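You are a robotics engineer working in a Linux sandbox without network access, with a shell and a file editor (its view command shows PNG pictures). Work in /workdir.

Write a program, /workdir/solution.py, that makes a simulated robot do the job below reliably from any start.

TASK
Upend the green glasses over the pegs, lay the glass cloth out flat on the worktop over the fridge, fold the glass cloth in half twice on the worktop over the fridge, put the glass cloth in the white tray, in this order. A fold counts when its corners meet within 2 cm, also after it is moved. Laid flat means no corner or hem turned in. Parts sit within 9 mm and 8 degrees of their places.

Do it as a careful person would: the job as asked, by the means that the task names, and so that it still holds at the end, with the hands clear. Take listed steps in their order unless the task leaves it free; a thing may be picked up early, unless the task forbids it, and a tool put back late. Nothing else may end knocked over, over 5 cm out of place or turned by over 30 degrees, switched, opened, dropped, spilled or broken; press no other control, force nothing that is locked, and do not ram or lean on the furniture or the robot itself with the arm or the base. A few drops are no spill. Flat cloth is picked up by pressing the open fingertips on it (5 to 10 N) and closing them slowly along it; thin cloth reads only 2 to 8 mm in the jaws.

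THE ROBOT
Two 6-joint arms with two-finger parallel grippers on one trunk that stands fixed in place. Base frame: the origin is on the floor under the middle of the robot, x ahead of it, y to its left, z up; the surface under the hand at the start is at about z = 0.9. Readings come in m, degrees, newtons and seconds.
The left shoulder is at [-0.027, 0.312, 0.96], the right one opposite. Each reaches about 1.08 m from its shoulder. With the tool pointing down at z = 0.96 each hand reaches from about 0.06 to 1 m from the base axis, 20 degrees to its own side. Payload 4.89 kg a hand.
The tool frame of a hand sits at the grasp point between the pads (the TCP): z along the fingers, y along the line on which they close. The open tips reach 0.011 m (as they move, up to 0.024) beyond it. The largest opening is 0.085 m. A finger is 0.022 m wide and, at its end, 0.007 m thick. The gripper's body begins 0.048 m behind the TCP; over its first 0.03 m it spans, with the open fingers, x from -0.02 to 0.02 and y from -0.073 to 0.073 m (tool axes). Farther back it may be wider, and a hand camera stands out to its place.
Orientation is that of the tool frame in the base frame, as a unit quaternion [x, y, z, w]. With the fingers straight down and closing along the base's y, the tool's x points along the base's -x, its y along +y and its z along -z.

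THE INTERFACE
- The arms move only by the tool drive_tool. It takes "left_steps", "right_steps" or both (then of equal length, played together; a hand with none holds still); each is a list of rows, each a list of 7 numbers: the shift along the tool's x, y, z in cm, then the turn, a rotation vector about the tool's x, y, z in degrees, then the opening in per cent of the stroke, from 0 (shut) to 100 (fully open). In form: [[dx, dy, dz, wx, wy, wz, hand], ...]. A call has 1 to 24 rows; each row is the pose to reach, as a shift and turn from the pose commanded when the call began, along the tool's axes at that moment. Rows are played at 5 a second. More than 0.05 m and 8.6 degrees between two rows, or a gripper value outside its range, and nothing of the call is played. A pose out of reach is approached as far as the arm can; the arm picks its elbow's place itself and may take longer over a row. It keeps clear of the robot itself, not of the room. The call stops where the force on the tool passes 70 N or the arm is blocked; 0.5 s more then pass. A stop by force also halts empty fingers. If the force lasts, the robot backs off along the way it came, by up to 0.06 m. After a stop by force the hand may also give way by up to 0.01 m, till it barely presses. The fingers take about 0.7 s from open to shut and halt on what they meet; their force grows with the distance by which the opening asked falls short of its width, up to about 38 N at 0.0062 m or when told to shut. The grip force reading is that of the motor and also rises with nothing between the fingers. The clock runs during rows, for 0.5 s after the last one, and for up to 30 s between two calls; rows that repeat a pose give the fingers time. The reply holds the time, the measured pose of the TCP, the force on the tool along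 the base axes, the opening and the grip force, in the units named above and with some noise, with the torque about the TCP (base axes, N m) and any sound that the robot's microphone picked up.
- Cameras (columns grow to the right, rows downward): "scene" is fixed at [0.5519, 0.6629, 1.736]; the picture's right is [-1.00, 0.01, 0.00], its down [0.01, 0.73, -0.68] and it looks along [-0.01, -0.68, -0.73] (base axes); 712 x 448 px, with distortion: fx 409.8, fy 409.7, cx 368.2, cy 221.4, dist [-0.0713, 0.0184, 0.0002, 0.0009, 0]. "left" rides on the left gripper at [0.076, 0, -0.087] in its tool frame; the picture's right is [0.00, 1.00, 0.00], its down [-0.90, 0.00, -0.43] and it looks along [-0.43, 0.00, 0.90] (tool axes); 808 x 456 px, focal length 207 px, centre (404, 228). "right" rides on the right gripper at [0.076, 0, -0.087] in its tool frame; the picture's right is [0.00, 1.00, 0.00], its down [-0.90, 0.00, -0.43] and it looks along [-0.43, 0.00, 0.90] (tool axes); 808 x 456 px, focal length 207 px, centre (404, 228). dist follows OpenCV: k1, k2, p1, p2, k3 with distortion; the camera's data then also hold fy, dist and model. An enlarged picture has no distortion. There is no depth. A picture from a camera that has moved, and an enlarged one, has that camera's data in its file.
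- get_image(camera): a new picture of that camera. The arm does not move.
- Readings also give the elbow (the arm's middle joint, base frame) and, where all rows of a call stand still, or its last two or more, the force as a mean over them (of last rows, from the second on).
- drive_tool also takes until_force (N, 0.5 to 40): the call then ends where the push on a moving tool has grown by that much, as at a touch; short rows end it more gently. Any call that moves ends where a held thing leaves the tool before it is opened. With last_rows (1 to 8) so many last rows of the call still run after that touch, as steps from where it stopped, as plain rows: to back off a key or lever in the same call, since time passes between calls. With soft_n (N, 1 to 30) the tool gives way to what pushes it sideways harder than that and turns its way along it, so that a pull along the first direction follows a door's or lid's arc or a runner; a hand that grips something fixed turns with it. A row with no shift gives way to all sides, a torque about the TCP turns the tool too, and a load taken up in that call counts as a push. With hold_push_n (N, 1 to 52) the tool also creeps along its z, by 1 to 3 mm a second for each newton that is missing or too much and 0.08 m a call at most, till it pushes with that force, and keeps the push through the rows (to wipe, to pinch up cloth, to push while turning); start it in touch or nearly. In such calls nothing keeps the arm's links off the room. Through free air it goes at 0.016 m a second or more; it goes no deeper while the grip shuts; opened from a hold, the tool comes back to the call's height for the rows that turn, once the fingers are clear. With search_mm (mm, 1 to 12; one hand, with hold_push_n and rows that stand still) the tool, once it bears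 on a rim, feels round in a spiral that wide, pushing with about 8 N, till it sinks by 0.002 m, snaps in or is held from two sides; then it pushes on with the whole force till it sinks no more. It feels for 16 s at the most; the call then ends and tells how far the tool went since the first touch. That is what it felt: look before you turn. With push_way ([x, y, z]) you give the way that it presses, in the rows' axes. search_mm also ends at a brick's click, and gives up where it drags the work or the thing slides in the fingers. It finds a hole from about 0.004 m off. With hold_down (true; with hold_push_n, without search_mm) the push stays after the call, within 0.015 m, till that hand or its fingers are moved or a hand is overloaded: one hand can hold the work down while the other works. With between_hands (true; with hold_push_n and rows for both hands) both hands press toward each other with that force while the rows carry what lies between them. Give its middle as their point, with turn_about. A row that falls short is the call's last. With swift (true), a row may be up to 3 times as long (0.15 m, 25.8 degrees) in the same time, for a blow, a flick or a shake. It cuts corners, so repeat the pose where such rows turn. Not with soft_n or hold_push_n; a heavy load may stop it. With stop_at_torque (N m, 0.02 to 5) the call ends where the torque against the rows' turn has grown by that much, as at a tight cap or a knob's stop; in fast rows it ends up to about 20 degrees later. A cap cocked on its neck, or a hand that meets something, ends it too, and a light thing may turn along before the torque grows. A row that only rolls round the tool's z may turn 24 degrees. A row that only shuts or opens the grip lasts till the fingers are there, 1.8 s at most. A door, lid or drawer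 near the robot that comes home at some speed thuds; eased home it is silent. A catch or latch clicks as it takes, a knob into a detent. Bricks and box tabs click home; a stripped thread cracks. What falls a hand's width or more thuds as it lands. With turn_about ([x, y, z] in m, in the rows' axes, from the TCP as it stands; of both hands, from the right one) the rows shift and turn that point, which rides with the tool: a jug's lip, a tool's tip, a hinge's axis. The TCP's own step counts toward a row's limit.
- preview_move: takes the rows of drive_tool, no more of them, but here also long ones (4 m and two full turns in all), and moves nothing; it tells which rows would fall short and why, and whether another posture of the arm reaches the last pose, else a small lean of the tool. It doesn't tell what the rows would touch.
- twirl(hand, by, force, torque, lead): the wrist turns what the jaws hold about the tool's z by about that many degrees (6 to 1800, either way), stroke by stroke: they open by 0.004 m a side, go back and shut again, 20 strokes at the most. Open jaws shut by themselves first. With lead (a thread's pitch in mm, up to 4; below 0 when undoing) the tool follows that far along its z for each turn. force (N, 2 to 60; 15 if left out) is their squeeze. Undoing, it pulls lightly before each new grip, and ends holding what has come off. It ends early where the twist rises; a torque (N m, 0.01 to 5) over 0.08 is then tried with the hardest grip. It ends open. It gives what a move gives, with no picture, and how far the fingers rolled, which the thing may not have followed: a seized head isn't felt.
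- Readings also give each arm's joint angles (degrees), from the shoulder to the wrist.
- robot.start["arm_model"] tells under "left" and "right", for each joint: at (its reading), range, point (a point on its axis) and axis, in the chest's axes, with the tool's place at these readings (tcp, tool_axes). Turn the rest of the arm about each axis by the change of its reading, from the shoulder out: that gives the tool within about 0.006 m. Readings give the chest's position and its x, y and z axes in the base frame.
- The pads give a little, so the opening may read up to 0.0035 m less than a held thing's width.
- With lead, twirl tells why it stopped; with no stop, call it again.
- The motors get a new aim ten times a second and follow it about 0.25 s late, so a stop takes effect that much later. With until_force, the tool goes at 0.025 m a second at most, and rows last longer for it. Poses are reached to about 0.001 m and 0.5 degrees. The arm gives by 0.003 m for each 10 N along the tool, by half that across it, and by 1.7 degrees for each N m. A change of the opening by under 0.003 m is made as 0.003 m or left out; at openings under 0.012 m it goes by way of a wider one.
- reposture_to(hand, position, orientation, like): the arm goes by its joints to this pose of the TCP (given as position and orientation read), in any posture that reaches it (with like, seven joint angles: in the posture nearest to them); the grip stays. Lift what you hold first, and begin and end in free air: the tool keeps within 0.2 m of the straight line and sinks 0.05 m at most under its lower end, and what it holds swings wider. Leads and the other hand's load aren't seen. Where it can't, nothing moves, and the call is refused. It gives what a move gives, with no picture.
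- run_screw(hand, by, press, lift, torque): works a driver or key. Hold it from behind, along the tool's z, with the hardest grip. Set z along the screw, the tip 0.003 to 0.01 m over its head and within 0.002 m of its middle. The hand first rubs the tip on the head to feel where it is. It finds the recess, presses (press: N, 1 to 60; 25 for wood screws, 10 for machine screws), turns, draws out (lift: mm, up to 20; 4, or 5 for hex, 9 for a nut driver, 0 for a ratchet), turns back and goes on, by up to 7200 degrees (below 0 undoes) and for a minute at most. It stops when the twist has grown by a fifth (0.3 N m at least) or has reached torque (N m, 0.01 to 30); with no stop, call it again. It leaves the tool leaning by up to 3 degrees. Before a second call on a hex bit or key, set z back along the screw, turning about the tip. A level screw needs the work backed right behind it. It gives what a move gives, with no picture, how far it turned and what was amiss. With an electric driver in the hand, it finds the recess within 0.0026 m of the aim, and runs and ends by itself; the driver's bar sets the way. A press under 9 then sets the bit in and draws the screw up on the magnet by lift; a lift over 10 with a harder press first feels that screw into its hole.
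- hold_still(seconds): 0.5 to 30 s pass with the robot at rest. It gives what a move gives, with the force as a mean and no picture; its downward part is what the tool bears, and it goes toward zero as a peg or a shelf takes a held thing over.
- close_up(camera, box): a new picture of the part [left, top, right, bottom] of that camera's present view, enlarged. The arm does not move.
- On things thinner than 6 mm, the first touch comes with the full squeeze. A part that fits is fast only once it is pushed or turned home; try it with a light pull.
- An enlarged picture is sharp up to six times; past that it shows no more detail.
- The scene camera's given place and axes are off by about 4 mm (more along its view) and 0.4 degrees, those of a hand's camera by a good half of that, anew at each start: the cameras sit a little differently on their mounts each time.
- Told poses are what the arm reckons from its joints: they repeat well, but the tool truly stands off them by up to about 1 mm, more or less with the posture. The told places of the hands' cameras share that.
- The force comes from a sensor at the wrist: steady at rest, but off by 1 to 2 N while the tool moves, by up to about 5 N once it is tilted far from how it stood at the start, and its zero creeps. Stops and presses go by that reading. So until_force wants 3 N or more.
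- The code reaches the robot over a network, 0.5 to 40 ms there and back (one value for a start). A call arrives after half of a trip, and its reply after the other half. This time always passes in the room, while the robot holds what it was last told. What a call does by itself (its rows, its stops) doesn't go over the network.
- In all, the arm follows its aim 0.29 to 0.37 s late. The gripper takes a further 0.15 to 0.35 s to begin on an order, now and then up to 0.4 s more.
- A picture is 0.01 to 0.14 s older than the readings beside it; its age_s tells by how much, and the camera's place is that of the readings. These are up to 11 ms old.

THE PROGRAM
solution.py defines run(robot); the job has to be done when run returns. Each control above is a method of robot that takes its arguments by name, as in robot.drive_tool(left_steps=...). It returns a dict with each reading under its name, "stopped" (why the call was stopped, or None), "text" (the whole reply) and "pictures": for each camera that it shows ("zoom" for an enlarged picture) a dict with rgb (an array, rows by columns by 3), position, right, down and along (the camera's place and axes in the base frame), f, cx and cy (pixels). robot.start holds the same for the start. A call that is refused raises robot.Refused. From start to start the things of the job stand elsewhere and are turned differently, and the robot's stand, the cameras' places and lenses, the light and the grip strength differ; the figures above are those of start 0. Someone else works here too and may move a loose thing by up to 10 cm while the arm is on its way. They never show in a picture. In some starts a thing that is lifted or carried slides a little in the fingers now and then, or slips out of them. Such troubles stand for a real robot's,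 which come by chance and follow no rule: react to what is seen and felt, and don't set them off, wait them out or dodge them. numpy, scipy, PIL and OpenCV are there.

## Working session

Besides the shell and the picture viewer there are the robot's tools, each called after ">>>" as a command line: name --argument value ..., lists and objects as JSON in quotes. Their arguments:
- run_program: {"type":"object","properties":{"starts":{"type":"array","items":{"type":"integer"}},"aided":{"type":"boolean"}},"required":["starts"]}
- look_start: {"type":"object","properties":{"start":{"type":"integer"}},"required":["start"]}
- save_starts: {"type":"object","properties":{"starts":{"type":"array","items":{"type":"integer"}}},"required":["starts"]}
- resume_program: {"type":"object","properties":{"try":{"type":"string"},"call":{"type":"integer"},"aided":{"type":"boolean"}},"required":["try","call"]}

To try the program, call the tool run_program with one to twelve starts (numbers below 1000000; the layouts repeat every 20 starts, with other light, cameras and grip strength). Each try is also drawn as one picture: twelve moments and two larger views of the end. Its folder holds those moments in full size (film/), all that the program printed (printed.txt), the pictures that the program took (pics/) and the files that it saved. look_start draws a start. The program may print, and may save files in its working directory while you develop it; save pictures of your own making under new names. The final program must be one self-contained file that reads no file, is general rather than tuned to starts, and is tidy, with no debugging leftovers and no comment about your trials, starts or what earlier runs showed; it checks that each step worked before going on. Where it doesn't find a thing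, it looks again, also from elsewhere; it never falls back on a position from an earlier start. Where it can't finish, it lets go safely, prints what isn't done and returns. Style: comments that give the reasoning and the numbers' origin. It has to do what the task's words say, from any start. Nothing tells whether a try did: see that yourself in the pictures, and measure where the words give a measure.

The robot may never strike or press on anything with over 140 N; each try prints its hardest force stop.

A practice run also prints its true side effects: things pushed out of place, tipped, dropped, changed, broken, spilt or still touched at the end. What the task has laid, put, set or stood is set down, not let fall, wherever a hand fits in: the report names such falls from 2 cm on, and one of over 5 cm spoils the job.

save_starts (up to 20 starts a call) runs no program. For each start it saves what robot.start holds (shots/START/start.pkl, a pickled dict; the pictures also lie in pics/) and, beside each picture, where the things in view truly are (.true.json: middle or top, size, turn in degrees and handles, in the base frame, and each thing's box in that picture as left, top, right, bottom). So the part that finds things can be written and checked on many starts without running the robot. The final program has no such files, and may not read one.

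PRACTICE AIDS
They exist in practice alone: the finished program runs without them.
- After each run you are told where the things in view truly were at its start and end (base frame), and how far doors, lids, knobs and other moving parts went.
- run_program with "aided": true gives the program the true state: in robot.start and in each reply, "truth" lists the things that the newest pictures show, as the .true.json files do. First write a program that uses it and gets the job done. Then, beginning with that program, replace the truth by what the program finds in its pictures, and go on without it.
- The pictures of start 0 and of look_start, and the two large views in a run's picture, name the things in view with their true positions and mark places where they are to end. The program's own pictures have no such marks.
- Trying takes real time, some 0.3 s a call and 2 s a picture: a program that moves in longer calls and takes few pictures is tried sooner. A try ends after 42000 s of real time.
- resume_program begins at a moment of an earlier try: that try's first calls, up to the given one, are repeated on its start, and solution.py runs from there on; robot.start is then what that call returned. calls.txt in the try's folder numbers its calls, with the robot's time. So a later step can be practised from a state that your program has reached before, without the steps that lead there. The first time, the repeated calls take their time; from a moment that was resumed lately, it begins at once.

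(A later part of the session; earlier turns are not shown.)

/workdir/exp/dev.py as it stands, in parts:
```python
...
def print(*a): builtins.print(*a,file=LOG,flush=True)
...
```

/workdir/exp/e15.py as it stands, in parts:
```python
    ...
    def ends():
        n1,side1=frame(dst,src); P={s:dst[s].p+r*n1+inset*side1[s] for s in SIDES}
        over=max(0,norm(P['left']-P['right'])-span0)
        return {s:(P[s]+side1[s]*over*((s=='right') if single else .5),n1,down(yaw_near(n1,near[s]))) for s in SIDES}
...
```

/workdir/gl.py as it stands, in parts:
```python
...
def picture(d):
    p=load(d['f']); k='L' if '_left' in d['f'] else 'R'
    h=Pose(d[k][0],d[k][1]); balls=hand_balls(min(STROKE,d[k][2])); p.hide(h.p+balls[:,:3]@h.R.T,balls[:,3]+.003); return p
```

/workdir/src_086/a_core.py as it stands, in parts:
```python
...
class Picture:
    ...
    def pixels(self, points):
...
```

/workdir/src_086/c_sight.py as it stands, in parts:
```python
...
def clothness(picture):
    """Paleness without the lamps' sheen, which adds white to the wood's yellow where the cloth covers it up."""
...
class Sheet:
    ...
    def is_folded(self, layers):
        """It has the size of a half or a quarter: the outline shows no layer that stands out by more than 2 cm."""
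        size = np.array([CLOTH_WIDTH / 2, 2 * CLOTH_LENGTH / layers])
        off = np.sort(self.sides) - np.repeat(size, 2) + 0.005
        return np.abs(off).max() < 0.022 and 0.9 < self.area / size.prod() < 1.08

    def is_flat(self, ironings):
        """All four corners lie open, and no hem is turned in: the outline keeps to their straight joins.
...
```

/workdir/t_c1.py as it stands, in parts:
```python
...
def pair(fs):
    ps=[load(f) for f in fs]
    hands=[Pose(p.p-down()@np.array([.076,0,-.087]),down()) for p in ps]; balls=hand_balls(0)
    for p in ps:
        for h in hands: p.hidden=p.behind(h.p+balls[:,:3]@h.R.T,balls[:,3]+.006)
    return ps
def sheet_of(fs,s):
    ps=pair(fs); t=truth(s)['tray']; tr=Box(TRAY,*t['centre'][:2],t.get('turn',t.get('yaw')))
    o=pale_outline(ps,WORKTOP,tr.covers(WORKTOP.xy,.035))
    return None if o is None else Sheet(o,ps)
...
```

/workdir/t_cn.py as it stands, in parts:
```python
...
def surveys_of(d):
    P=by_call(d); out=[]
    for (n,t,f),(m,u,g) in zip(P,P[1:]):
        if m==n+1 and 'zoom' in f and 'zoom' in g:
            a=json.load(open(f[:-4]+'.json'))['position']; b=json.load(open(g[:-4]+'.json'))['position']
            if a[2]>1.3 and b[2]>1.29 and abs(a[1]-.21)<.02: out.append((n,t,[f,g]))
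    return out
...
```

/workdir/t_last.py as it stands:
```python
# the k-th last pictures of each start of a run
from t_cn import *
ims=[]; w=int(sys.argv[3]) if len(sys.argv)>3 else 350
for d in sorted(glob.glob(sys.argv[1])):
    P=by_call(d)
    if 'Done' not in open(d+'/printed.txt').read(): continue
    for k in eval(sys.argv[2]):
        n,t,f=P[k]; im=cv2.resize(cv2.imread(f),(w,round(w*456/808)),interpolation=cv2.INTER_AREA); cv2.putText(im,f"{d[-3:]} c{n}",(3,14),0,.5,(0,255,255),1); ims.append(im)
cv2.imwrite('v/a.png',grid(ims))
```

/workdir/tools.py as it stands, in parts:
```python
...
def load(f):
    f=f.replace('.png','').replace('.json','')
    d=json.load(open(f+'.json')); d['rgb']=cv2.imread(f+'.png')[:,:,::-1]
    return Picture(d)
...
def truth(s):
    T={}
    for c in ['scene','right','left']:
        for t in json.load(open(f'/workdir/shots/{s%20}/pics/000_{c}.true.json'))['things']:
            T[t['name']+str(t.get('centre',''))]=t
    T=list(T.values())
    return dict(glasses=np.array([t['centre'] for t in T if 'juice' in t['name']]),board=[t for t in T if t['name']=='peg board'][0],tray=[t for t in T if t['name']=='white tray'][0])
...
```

```bash
cd /workdir && sed -n 1,34p src/c_sight.py; cat > t_z2.py <<'E'
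from t_cn import *
d='runs/086_start190'
n,t,fs=[s for s in surveys_of(d) if s[0]==307][0]
S=sheet_of(fs,190)
import builtins
ims=[]
for p in pair(fs):
    q=S.ends[1].p+(0,.004)
    u,v=np.round(p.pixels(np.r_[q,.902])).astype(int)
    builtins.print(p.rgb[v-2:v+3,u-2:u+3].reshape(-1,3).mean(0), clothness(p)[v,u])
    for q in [S.middle+(-.06,-.02),S.middle+(-.09,-.06),(.4,-.1),(.6,.25)]:
        u,v=np.round(p.pixels(np.r_[q,.902])).astype(int)
        builtins.print('  ',p.rgb[v-2:v+3,u-2:u+3].reshape(-1,3).mean(0), clothness(p)[v,u])
    ims.append(np.hstack([p.rgb[:,:,::-1],cv2.applyColorMap(np.clip(clothness(p)*170,0,255).astype(np.uint8),cv2.COLORMAP_JET)]))
cv2.imwrite('v/a.png',cv2.resize(np.vstack(ims),None,fx=.85,fy=.85))
E
python t_z2.py
```

```text
class Map:
    """A level patch of the room as a raster: rows run along x, columns along y."""

    def __init__(self, xs, ys, cell=0.001):
        self.origin, self.cell = np.array([xs[0], ys[0]], float), cell
        self.xy = np.stack(np.meshgrid(np.arange(*xs, cell), np.arange(*ys, cell), indexing="ij"), -1)

    @classmethod
    def around(cls, xy, half, cell=0.001):
        return cls((xy[0] - half, xy[0] + half), (xy[1] - half, xy[1] + half), cell)

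    def places(self, cells):
        return self.origin + self.cell * np.asarray(cells, float)

    def disc(self, radius):
        size = 2 * round(radius / self.cell) + 1
        return cv2.getStructuringElement(cv2.MORPH_ELLIPSE, (size, size))


# The wood's grain reads up to 0.3 in paleness, the cloth in the shade 0.55.
CLOTH_LIKE = 0.44
SAMPLES = Map((FRONT_EDGE + 0.02, 0.98), (-0.56, 0.38), 0.005).xy


def against_wood(picture):
    """How much yellower and how much redder than the bare worktop each pixel is, whatever the light's colour."""
    yellow, red = [picture.sample(tone, SAMPLES, TABLE) for tone in picture.tones[1:]]
    # The wood is the reddest large surface; the cloth may cover more than half of what is seen.
    wood = red >= np.nanpercentile(red, 65) if np.isfinite(red).any() else np.ones(red.shape, bool)
    return picture.tones[1] - np.median(yellow[wood]), picture.tones[2] - np.median(red[wood])


[83.48 65.64 48.16] 0.5008483
   [87.56 82.64 74.52] 1.2102876
   [89.52 86.64 81.72] 1.3869729
   [62.08 45.2  32.24] 0.0
   [217.6 169.2 119.2] 0.0
[96.16 73.92 53.76] 0.4490981
   [85.16 75.84 68.64] 1.2082496
   [68.88 62.88 57.36] 1.2971969
   [64.6  47.44 32.88] 0.0
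   [209.88 159.88 111.04] 0.0
```

View /workdir/v/a.png

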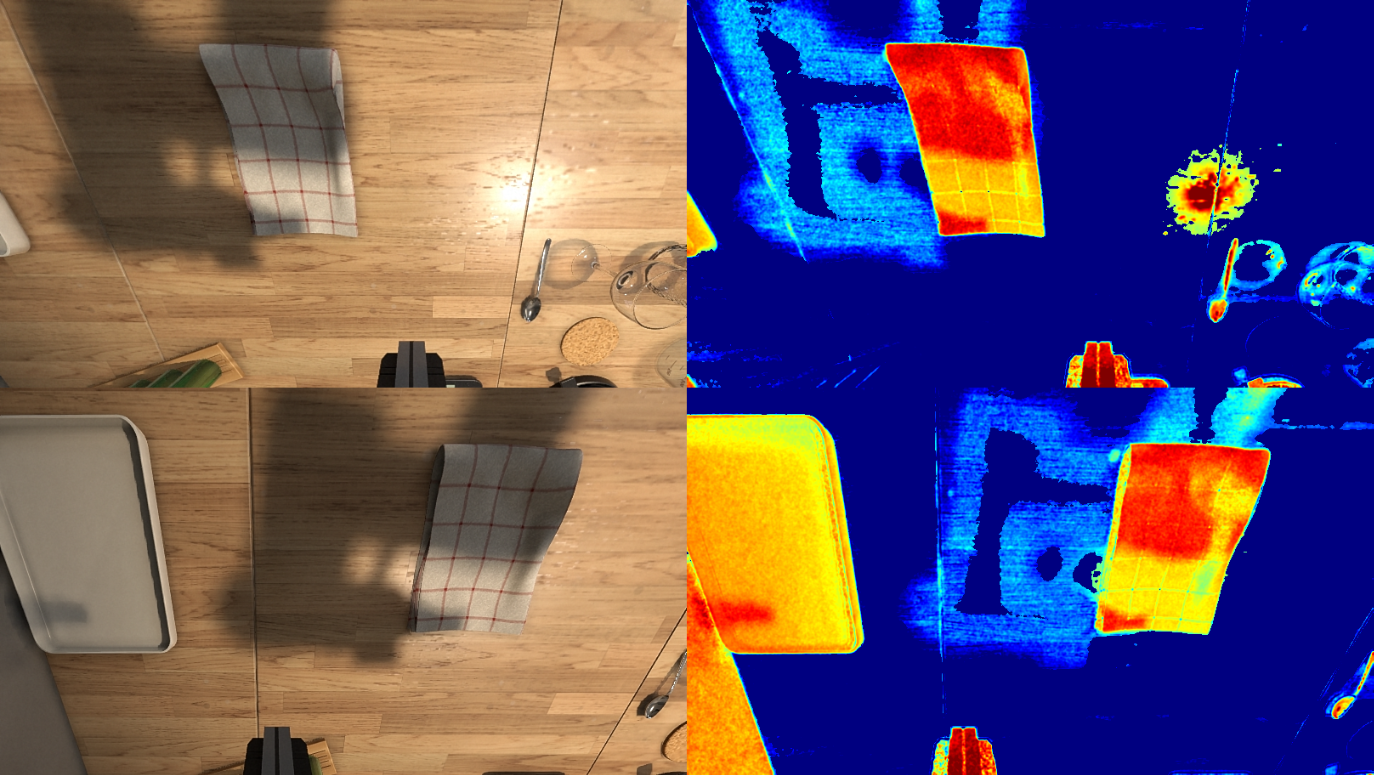

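```bash
cd /workdir && nproc && cat > t_z3.py <<'E'
from t_cn import *
import builtins, multiprocessing as mp
old=ns['clothness']
def new(picture):
    pale=old(picture).astype(np.float32)
    window = np.ones((int(0.1 * picture.K[0, 0]) | 1,) * 2, np.uint8)
    return pale/np.clip(cv2.dilate(cv2.GaussianBlur(np.where(picture.hidden,0,pale).astype(np.float32),(0,0),3),window),1,1.4)
def one(d):
    cv2.setNumThreads(1)
    s=int(d.split('start')[1]); out=[]
    try: SV=surveys_of(d)
    except AssertionError: return out
    for n,t,fs in SV[:22]:
        r=[]
        for f in (old,new):
            ns['clothness']=f; S=sheet_of(fs,s)
            if S is None: r=None;break
            r.append(dict(share=S.share,sides=S.sides,ends=np.array([e.p for e in S.ends]),n=len(S.corners),flat=S.is_flat(1),f2=S.is_folded(2),f4=S.is_folded(4),outline=S.outline.astype(np.float32),yaw=S.yaw))
        if r: out.append((d,n,r))
    return out
if __name__=='__main__':
    ds=sorted(glob.glob('runs/076_*')+glob.glob('runs/083_*')+glob.glob('runs/086_*')+glob.glob('runs/072_*'))
    with mp.Pool(4) as p: R=sum(p.map(one,ds),[])
    pickle.dump(R,open('v/z3.pkl','wb')); builtins.print(len(R))
E
time timeout 570 python t_z3.py
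```

```text
2
546
real	1m36.046s
user	2m49.283s
sys	0m17.102s
```

```bash
cd /workdir && cat > t_z4.py <<'E'
import pickle,numpy as np
R=pickle.load(open('v/z3.pkl','rb'))
dif=np.array([np.abs(a['ends']-b['ends']).max() for d,n,(a,b) in R]); ds=np.array([b['share']-a['share'] for d,n,(a,b) in R])
print(np.percentile(dif,[50,90,97,100]), np.percentile(ds,[0,3,50,97,100]))
for d,n,(a,b) in R:
    if any(a[k]!=b[k] for k in('flat','f2','f4')) or np.abs(a['ends']-b['ends']).max()>.008: print(d[5:],n,round(a['share'],3),round(b['share'],3),[(k,a[k],b[k]) for k in ('flat','f2','f4','n') if a[k]!=b[k]],np.round(1000*np.abs(a['ends']-b['ends']).max()))
for L,lo,hi in((2,.43,.56),(4,.21,.29)):
  for i in (0,1):
    O=[];A=[]
    for d,n,r in R:
        a=r[i]; size=np.array([.16,.88/L]); off=np.sort(a['sides'])-np.repeat(size,2)+.005
        if lo<a['share']<hi and np.abs(off).max()<.04 and n>200: O.append(off*1000);A.append(a['share']*L)
    O=np.array(O); print(L,i,len(O),O.mean(0).round(1),O.std(0).round(1),O.min(0).round(),O.max(0).round(),np.round([min(A),max(A)],3))
E
python t_z4.py
```

```text
[0.      0.001   0.00465 0.274  ] [-0.02835583 -0.0028086  -0.00013494  0.          0.        ]
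083_start177 163 0.257 0.256 [('f4', np.False_, np.True_)] 3.0
083_start182 275 0.251 0.25 [] 8.0
086_start184 277 0.258 0.257 [] 9.0
086_start190 163 0.271 0.242 [('f4', np.False_, np.True_)] 91.0
086_start190 168 0.619 0.594 [] 274.0
086_start190 173 0.637 0.616 [] 240.0
086_start190 307 0.255 0.25 [('f4', np.False_, np.True_)] 11.0
086_start190 329 0.254 0.24 [('n', 0, 2)] 82.0
086_start190 337 0.282 0.262 [('n', 1, 2)] 252.0
086_start190 344 0.271 0.261 [('n', 3, 2)] 210.0
086_start190 363 0.337 0.334 [] 24.0
086_start190 387 0.374 0.366 [] 8.0
086_start190 405 0.376 0.366 [] 10.0
086_start191 168 0.421 0.42 [] 8.0
2 0 92 [-3.9 -0.5  3.7  7.9] [3.4 2.3 3.4 4.3] [-20.  -7.  -6.  -3.] [ 1.  8. 12. 19.] [0.943 1.017]
2 1 92 [-4.  -0.6  3.8  7.9] [3.5 2.3 3.4 4.3] [-20.  -8.  -6.  -3.] [ 1.  8. 12. 19.] [0.943 1.017]
4 0 98 [-5.6  2.2 -0.7  5.2] [6.3 6.4 5.5 4.6] [-31. -14. -17.  -5.] [ 7. 23. 15. 32.] [0.913 1.057]
4 1 98 [-5.9  1.8 -1.2  5.2] [6.1 5.9 6.4 4.3] [-31. -14. -39.  -5.] [ 7. 19. 14. 26.] [0.912 1.056]
```

```bash
cd /workdir && cat > t_z5.py <<'E'
import pickle,numpy as np
R=pickle.load(open('v/z3.pkl','rb'))
for L,lo,hi in((2,.43,.56),(4,.21,.29)):
    for d,n,r in R:
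        a=r[1]; size=np.array([.16,.88/L]); off=np.sort(a['sides'])-np.repeat(size,2)+.005
        if lo<a['share']<hi and .012<np.abs(off).max()<.05 and n>200:
            c,s=np.cos(np.radians(a['yaw'])),np.sin(np.radians(a['yaw'])); q=a['outline']@np.array([[c,-s],[s,c]])
            print(L,d[5:],n,(a['sides']*1000).round(),(off*1000).round(),round(a['share']*L,3),(np.ptp(q,axis=0)*1000).round())
E
python t_z5.py
```

```text
2 072_start150 240 [440. 148. 449. 150.] [-7. -5.  5. 14.] 0.975 [164. 452.]
2 072_start150 247 [155. 440. 156. 453.] [ 0.  1.  5. 18.] 0.987 [460. 166.]
2 072_start152 249 [439. 150. 447. 154.] [-5. -1.  4. 12.] 0.991 [166. 450.]
2 072_start152 256 [156. 443. 153. 451.] [-2.  1.  8. 16.] 0.982 [456. 164.]
2 072_start153 235 [447. 155. 450. 151.] [-4.  0. 12. 15.] 1.009 [167. 459.]
2 072_start153 243 [158. 454. 148. 443.] [-7.  3.  8. 19.] 1.007 [459. 167.]
2 072_start159 249 [439. 155. 449. 153.] [-2.  0.  4. 14.] 1.005 [167. 452.]
2 076_start166 300 [441. 147. 450. 147.] [-8. -8.  6. 15.] 0.969 [163. 453.]
2 076_start166 308 [156. 439. 156. 454.] [ 1.  1.  4. 19.] 0.98 [463. 166.]
2 076_start168 246 [155. 442. 151. 447.] [-4.  0.  7. 12.] 0.983 [457. 168.]
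2 076_start169 239 [442. 146. 447. 153.] [-9. -2.  7. 12.] 1.005 [170. 455.]
2 083_start173 344 [442. 153. 450. 155.] [-2.  0.  7. 15.] 1.017 [170. 456.]
2 083_start180 248 [154. 440. 151. 447.] [-4. -1.  5. 12.] 0.984 [456. 167.]
2 086_start184 241 [151. 443. 135. 444.] [-20.  -4.   8.   9.] 0.99 [455. 166.]
2 086_start189 246 [441. 151. 449. 154.] [-4. -1.  6. 14.] 0.999 [168. 455.]
4 072_start153 280 [161. 222. 156. 230.] [ 1.  6.  7. 15.] 1.056 [234. 172.]
4 072_start154 336 [169. 217. 158. 215.] [ 3. 14.  0.  2.] 1.022 [224. 175.]
4 072_start154 345 [152. 216. 174. 215.] [-3. 19.  0.  1.] 0.977 [223. 178.]
4 076_start164 276 [159. 202. 156. 219.] [  1.   4. -13.   4.] 0.988 [230. 165.]
4 076_start165 220 [133. 223. 155. 229.] [-22.   0.   8.  14.] 0.991 [235. 165.]
4 076_start166 223 [133. 217. 141. 224.] [-22. -14.   2.   9.] 0.912 [232. 154.]
4 076_start166 336 [159. 199. 152. 225.] [ -3.   4. -16.  10.] 0.981 [229. 168.]
4 076_start170 285 [157. 225. 140. 219.] [-15.   2.   4.  10.] 1.008 [229. 170.]
4 076_start171 392 [151. 214. 140. 221.] [-15.  -4.  -1.   6.] 0.979 [230. 164.]
4 083_start173 215 [128. 227. 143. 232.] [-27. -12.  12.  17.] 0.975 [237. 162.]
4 083_start176 286 [162. 210. 166. 201.] [  7.  11. -14.  -5.] 0.981 [225. 172.]
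4 083_start178 276 [154. 213. 141. 220.] [-14.  -1.  -2.   5.] 0.963 [229. 164.]
4 086_start184 287 [154. 216. 168. 217.] [-1. 13.  1.  2.] 1.013 [228. 175.]
4 086_start185 284 [142. 215. 147. 213.] [-13.  -8.  -2.   0.] 0.945 [227. 160.]
4 086_start187 277 [141. 218. 156. 216.] [-14.   1.   1.   3.] 0.964 [228. 161.]
4 086_start190 307 [168. 215. 160. 217.] [ 5. 13. -0.  2.] 1.001 [231. 172.]
4 086_start190 310 [169. 214. 160. 217.] [ 5. 14. -1.  2.] 1.0 [231. 172.]
4 086_start190 329 [241. 141. 171. 176.] [-14.  16. -39.  26.] 0.961 [203. 252.]
4 086_start192 201 [124. 229. 147. 229.] [-31.  -8.  14.  14.] 0.931 [239. 156.]
4 086_start195 201 [136. 222. 143. 229.] [-19. -12.   7.  14.] 0.981 [235. 166.]
```

```bash
cd /workdir && K=500 python t_cn.py 86 "(188,)" "range(0,30)"; cp v/a.png v/b.png; python t_last.py 'runs/086_start188' "(-1,)" 1200
```

```text
188 c163 330 0.247 [135. 230. 145. 228.] n0 slant 3
188 c168 344 0.415 [178. 238. 199. 263.] n3 slant 48
188 c188 399 0.774 [424. 281. 428. 202.] n2 slant 3
188 c198 423 0.879 [436. 308. 420. 235.] n4 slant -6
188 c206 441 0.874 [304. 417. 239. 436.] n4 slant 8
188 c214 459 0.869 [423. 230. 434. 303.] n4 slant -2
188 c223 483 0.896 [404. 298. 428. 302.] n4 slant 7
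188 c231 501 0.895 [299. 428. 304. 404.] n4 slant -11
188 c239 519 0.897 [431. 298. 406. 298.] n4 slant 8
188 c248 542 0.912 [432. 307. 395. 304.] n4 slant -2
188 c267 589 0.815 [395. 293. 440. 250.] n2 slant 12
188 c276 612 0.962 [439. 304. 431. 312.] n4 slant -14
188 c284 627 0.968 [442. 307. 435. 311.] n4 slant -8
188 c291 643 0.955 [441. 306. 436. 301.] n4 slant -6
188 c318 688 0.489 [442. 152. 439. 154.] n4 slant -2
188 c326 705 0.484 [155. 437. 161. 443.] n4 slant 28
188 c354 753 0.247 [157. 219. 154. 209.] n4 slant -0
188 c364 774 0.246 [153. 210. 157. 220.] n4 slant 4
```

View /workdir/v/b.png

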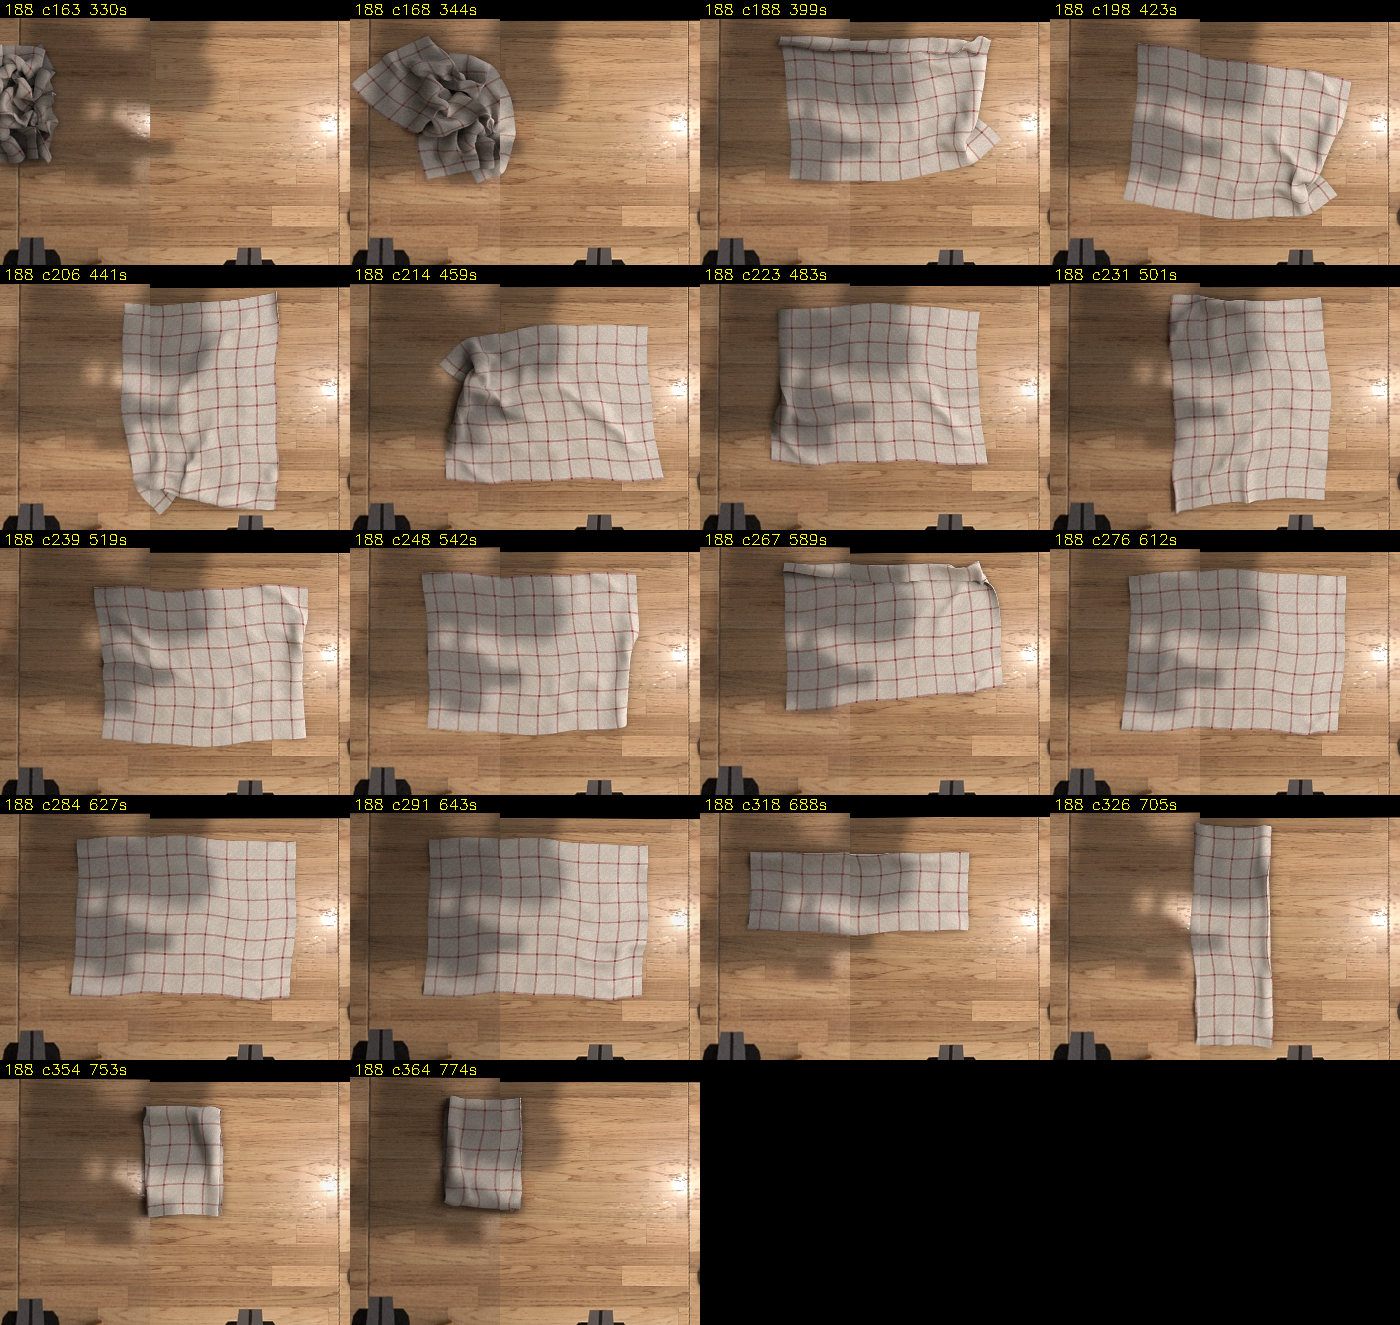

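View /workdir/v/a.png

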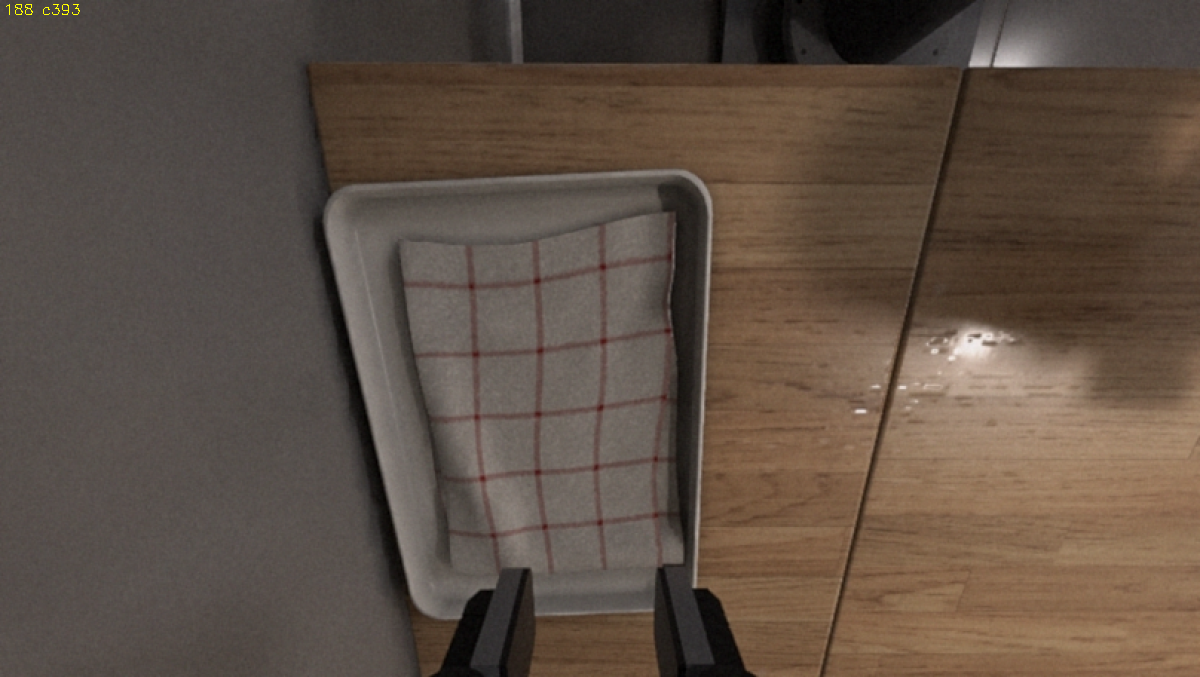

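```bash
cd /workdir && ls -t | head -20; ls -t v | head; cat gap.py; cat t_f3.py; python t_f3.py 58
```

```text
t_z5.py
t_z4.py
v
t_z3.py
t_z2.py
t_z.py
runs
gap.py
final_086.py
src_086
solution.py
__pycache__
exp
t_o2.py
t_f4.py
t_f3.py
t_o4.py
t_sc4.py
t_tz.py
a.png
b.png
z3.pkl
flat.pkl
blunt.pkl
sheets.pkl
surveys.pkl
m.png
c_313_left.png
c_288_left.png
import sys,re,numpy as np
for l in sys.stdin:
    if '[[' in l:
        c=np.array(eval(l[l.index('[['):])); print(l.split()[0],round(1000*np.linalg.norm(c[:,None]-c,axis=-1).max(),1),end='; ')
import glob,re,sys,numpy as np
print('run se | depthErr | overhang est-true | tipErr(x,y) | lowerMove | top-hand: down rel | top1,top2,low1,low2 rel. to longest low (x) (y) z | gap')
R=[]
for f in sorted(glob.glob('runs/*/log.txt')):
    if int(f[5:8])<int(sys.argv[1]): continue
    t=open(f).read()
    if '== fold2' not in t: continue
    pre,t=t.rsplit('== fold2',1); L=t.split('== tray')[0].split('\n'); g=lambda key:[l for l in L if f' {key} ' in l]
    if not g('released') or ' T ' not in g('released')[0]: continue
    N=lambda s:np.array(re.findall(r'\((-?\d+),(-?\d+),(-?\d+)\)',s),int); N2=lambda s:np.array(re.findall(r'\((-?\d+),(-?\d+)\)',s),int)
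    C=lambda k:N(g(k)[-1].split(' T ')[1]); H=lambda k:N(g(k)[-1].split(' T ')[0])
    se=int(g('aside')[-1].split()[-1]); E=C('edge'); top=np.argsort(E[:,0])[:2]; low=np.argsort(E[:,0])[2:]
    top=top[np.argsort(E[top,2])]; low=low[np.argsort(-E[low,2])]
    side=0 if E[top[0],1]>60 else 1; sg=1-2*side
    e=N2(g('edge')[-1]); err=e[0][side]; est=298-e[1+side][0]; tr=np.hypot(298-E[top,0],np.minimum(E[top,2]-2,0))
    tips=[N2(l)[1] for l in g('tip')]; tip=tips[0] if side==0 else tips[-1]; A=C('apex')
    S=[l for l in pre.split('\n') if l.startswith('   S')][-1]; sides=[int(v) for v in re.search(r'\(([\d,]+)\)',S).group(1).split(',')]
    D,Rl=C('down'),C('released'); ref=Rl[low,0].max(); ry=Rl[low,1].mean(); o=np.r_[top,low]
    print(f[5:-8].replace('start',''),sg,'|',(sides[1]+sides[3])//2,'|',est,tr.round().astype(int),'|',tip[0]-err-A[low,0].max(),'|',(D[low,0]-A[low,0])[0],(Rl[low,0]-D[low,0])[0],'|',D[top,0].max()-H('down')[side,0],Rl[top,0].max()-H('down')[side,0],'|',Rl[o,0]-ref,(sg*(Rl[o,1]-ry)).astype(int),Rl[:,2].max(),'|',g('released')[-1].split()[-1])
    R.append(Rl[o]*(1,sg,1))
R=np.array(R,float); gap=lambda R:np.linalg.norm(R[:,:,None]-R[:,None],axis=-1).max((1,2)); R=R[gap(R)<28]
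for dx in (-8,-6,-4,-2,0,2):
    print(dx,*[f"{np.mean(g_**4)**.25:.1f}/{g_.max():.0f}" for dy in (-4,-2,0,2,4) for g_ in [gap(R+np.array([1,1,0,0])[:,None]*(dx,dy,0))]])
run se | depthErr | overhang est-true | tipErr(x,y) | lowerMove | top-hand: down rel | top1,top2,low1,low2 rel. to longest low (x) (y) z | gap
058_112 1 | 440 | 20 [23 12] | 0 | 0 0 | 17 26 | [ 1 -3 -5  0] [ 0 -4  1 -1] 10 | 11
058_113 1 | 440 | 21 [21 17] | -2 | 0 0 | 14 25 | [-1 -3  0 -3] [ 0 -7  0  0] 7 | 8
058_114 1 | 436 | 21 [23 17] | -1 | 0 0 | 16 26 | [ 0 -3  0 -3] [ 2 -2  0  0] 6 | 6
058_115 1 | 436 | 21 [24 17] | 0 | 0 0 | 18 27 | [ 2  0  0 -4] [ 2 -6  0  0] 5 | 9
058_116 1 | 436 | 21 [23 18] | 0 | 0 0 | 17 25 | [ 0 -1  0 -3] [ 2 -4  0  0] 7 | 7
058_117 1 | 438 | 20 [21 14] | 0 | 0 0 | 14 25 | [ 0 -3  0 -4] [-1 -3 -1  1] 9 | 9
058_118 -1 | 435 | 20 [17 14] | 6 | 0 3 | 13 30 | [11 10  0 -7] [-13 -11   2  -2] 12 | 21
058_119 1 | 434 | 24 [26 19] | -4 | 0 0 | 20 28 | [-3 -5  0 -3] [  0 -10  -1   1] 5 | 12
058_120 1 | 442 | 16 [22 15] | 0 | 0 0 | 16 25 | [ 6  3  0 -5] [ 5  0  1 -1] 5 | 14
058_122 -1 | 439 | 22 [26 19] | 3 | 1 0 | 20 26 | [  2   0   0 -27] [ 3  5  3 -3] 7 | 30
058_123 1 | 436 | 19 [22 15] | -1 | 0 0 | 17 27 | [ 2 -3  0 -5] [ 1 -6  0  0] 5 | 9
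059_118 -1 | 433 | 26 [26 21] | -2 | 0 0 | 19 36 | [ 5  3 -5  0] [-4 -4  1 -1] 9 | 14
061_124 -1 | 433 | 25 [23 18] | -4 | 0 0 | 15 24 | [ -9 -10  -7   0] [ 0  0 -1  1] 9 | 12
061_127 1 | 440 | 19 [22 18] | -1 | 0 0 | 16 25 | [  1   0   0 -11] [5 0 0 0] 6 | 14
061_128 -1 | 442 | 20 [24 21] | 2 | 0 0 | 16 22 | [ 1  0 -2  0] [  0  -2  10 -10] 10 | 23
061_130 1 | 444 | 14 [19  8] | 2 | 0 1 | 15 22 | [ 3 -1  0 -6] [ 3  3  2 -2] 5 | 11
061_132 -1 | 438 | 19 [20 16] | 0 | 0 1 | 15 24 | [ 1 -1  0 -3] [ 2  0  1 -1] 11 | 11
061_134 -1 | 434 | 20 [21 14] | 5 | 0 1 | 17 27 | [ 6  2  0 -7] [-2 -6  1 -1] 11 | 16
063_146 -1 | 437 | 18 [21 12] | -1 | 0 0 | 17 23 | [ -1  -4   0 -10] [-4 -5 -2  2] 9 | 13
075_1020 1 | 439 | 19 [21 15] | -1 | 1 0 | 14 25 | [ 2 -1  0 -3] [ 6  2  2 -2] 7 | 11
075_1021 1 | 437 | 20 [20 18] | 0 | 0 0 | 14 24 | [ 2  2  0 -2] [ 4  3  4 -4] 5 | 11
075_1023 1 | 443 | 19 [21 15] | -1 | 0 0 | 14 23 | [-2 -6 -8  0] [-1 -2  2 -2] 5 | 9
075_1027 1 | 441 | 19 [20 19] | 0 | -3 2 | 15 32 | [11 11  0 -7] [-5 -2  3 -3] 7 | 19
075_1029 1 | 443 | 18 [20 12] | -1 | 0 0 | 14 26 | [ 3 -2  0 -6] [-1 -4  0  0] 6 | 10
075_1031 1 | 439 | 21 [22 15] | -4 | 1 0 | 15 26 | [-3 -6 -3  0] [ 1 -1  1 -1] 5 | 6
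075_1032 1 | 435 | 28 [27 26] | 1 | -2 0 | 18 38 | [ 9  8  0 -6] [-5 -7  1 -1] 5 | 16
075_1036 1 | 438 | 20 [21 16] | 0 | 0 0 | 15 24 | [-1 -4  0 -4] [ 2 -1  0  0] 6 | 7
075_1038 1 | 434 | 26 [25 21] | -2 | 0 -1 | 18 28 | [-2 -2  0 -4] [-4 -5  1 -1] 6 | 6
-8 15.0/23 14.2/23 13.7/23 13.5/23 13.7/23
-6 14.3/23 13.6/23 13.1/23 12.9/23 13.1/23
-4 14.1/23 13.4/23 12.9/23 12.8/23 13.1/23
-2 14.3/23 13.6/23 13.2/23 13.2/23 13.5/23
0 14.9/23 14.3/23 14.0/23 14.0/23 14.3/23
2 15.8/25 15.3/24 15.0/23 15.0/23 15.3/23
```

```bash
cd /workdir && grep -n "TRAY" src/b_room.py src/c_sight.py | head; python - <<'E'
from tools import *
import builtins
builtins.print(truth(188)['tray'])
E
python t_last.py 'runs/086_*' "(-1,)" 460; ls runs/086_start188/film
```

```text
src/b_room.py:7:BOARD_TOP, PEG_TOP, TRAY_TOP = TABLE + 0.016, TABLE + 0.095, TABLE + 0.03
src/b_room.py:8:BOARD, TRAY = (0.36, 0.08, BOARD_TOP, TABLE), (0.265, 0.2, TRAY_TOP, TABLE + 0.007)
src/c_sight.py:123:    return find_box(views, TRAY, Map((FRONT_EDGE, 0.85), (SIDE_WALL, -0.15), 0.004), range(-32, 33, 4), known)
src/c_sight.py:479:    outside = (picture.sample(clothness(picture), area.xy, TRAY_TOP)[around] > CLOTH_LIKE).mean()
{'name': 'white tray', 'centre': [0.484, -0.485, 0.915], 'size': [0.265, 0.2, 0.03], 'yaw': 3.0, 'tilt': 0, 'foot_top_z': [0.9, 0.93], 'box': [41, 154, 232, 289]}
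00_0s.png
01_37s.png
02_60s.png
03_99s.png
04_146s.png
05_188s.png
06_268s.png
07_335s.png
08_465s.png
09_654s.png
10_729s.png
11_835s.png
```

View /workdir/v/a.png

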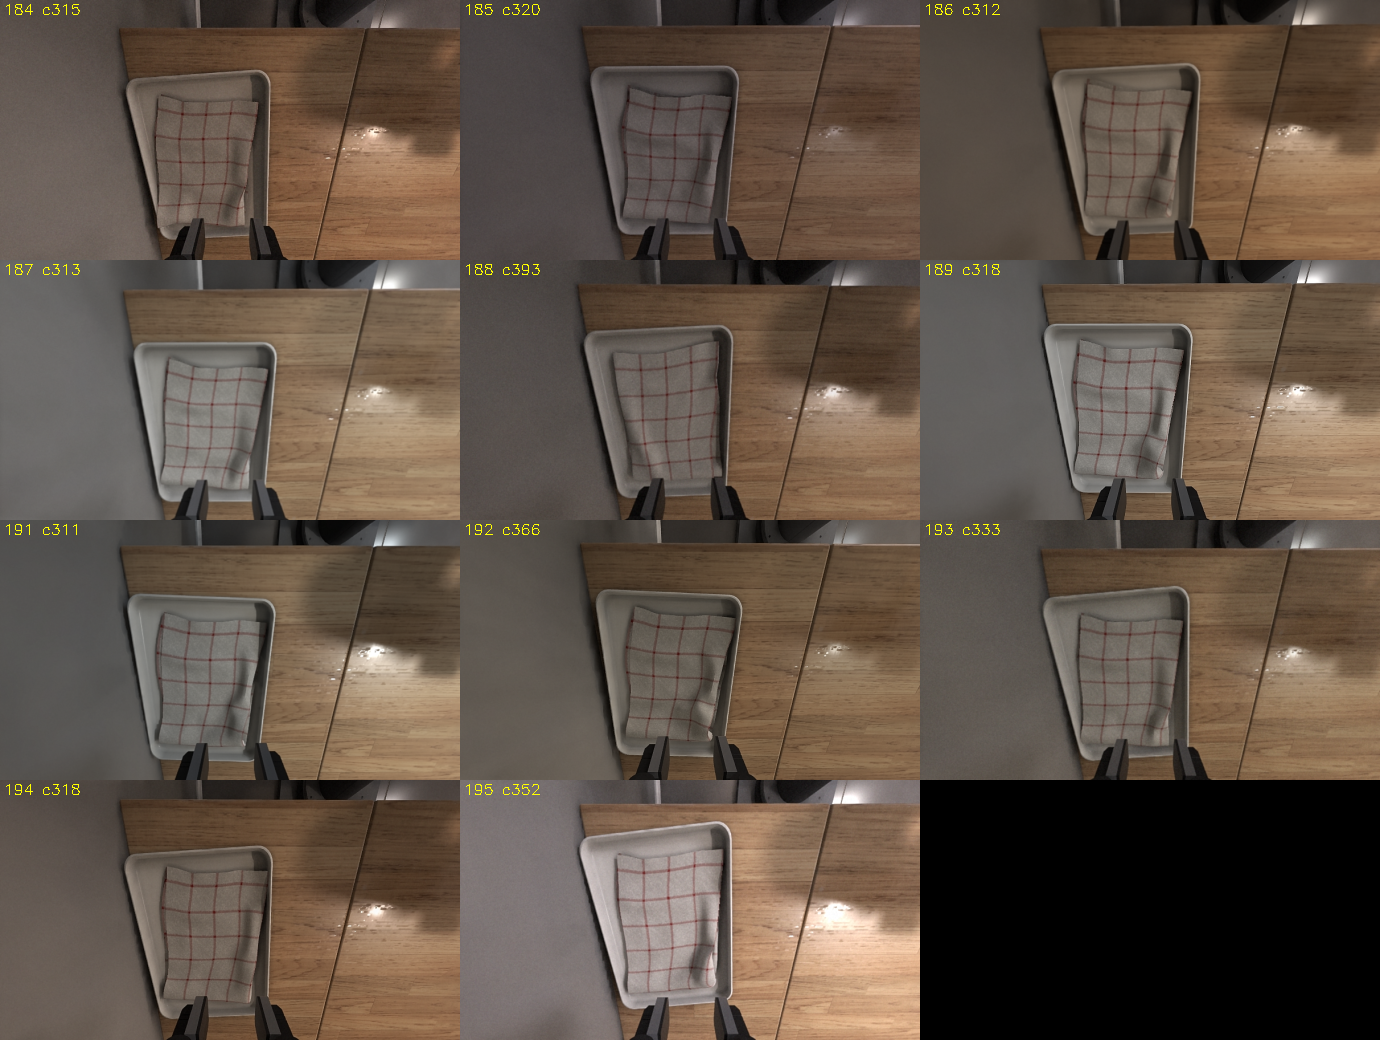

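```bash
cd /workdir && K=255 python t_cn.py 86 "(190,)" "range(30,110)" 2>&1 | awk '{printf "%s %s %s; ", $2,$4,$(NF-2)}'
```

```text
c552 0.358 n0; c570 0.251 n0; c585 0.251 n0; c607 0.418 n0; c615 0.442 n0; c638 0.324 n0; c683 0.302 n1; c705 0.338 n0; c712 0.363 n0; c736 0.348 n0; c758 0.208 n0; c766 0.231 n0; c781 0.322 n1; c799 0.393 n1; c823 0.227 n0; c831 0.292 n1; c839 0.294 n0; c854 0.368 n0; c872 0.313 n0; c894 0.341 n0; c901 0.363 n0; c916 0.436 n1; c934 0.330 n0; c957 0.487 n1; c965 0.492 n1; c984 0.488 n1; c999 0.321 n0; c1012 0.320 n0; c1025 0.321 n0; c1038 0.319 n0; c1051 0.324 n0; c1078 0.387 n0; c1101 0.283 n0; c1116 0.381 n0; c1134 0.388 n1; c1156 0.313 n0; c1163 0.309 n0; c1196 0.350 n0; c1211 0.349 n0; c1229 0.401 n0; c1244 0.396 n0; c1259 0.399 n0; c1277 0.408 n0; c1299 0.331 n0; c1314 0.293 n0; c1332 0.267 n0; c1354 0.220 n0; c1362 0.262 n0; c1377 0.336 n0; c1395 0.337 n0; c1413 0.438 n2; c1437 0.494 n1; c1444 0.523 n1; c1456 0.522 n1; c1471 0.345 n0; c1489 0.366 n0; c1507 0.307 n0; c1529 0.230 n1; c1538 0.225 n1; c1548 0.230 n1; c1558 0.236 n2; c1577 0.212 n0; c1584 0.216 n0; 
```

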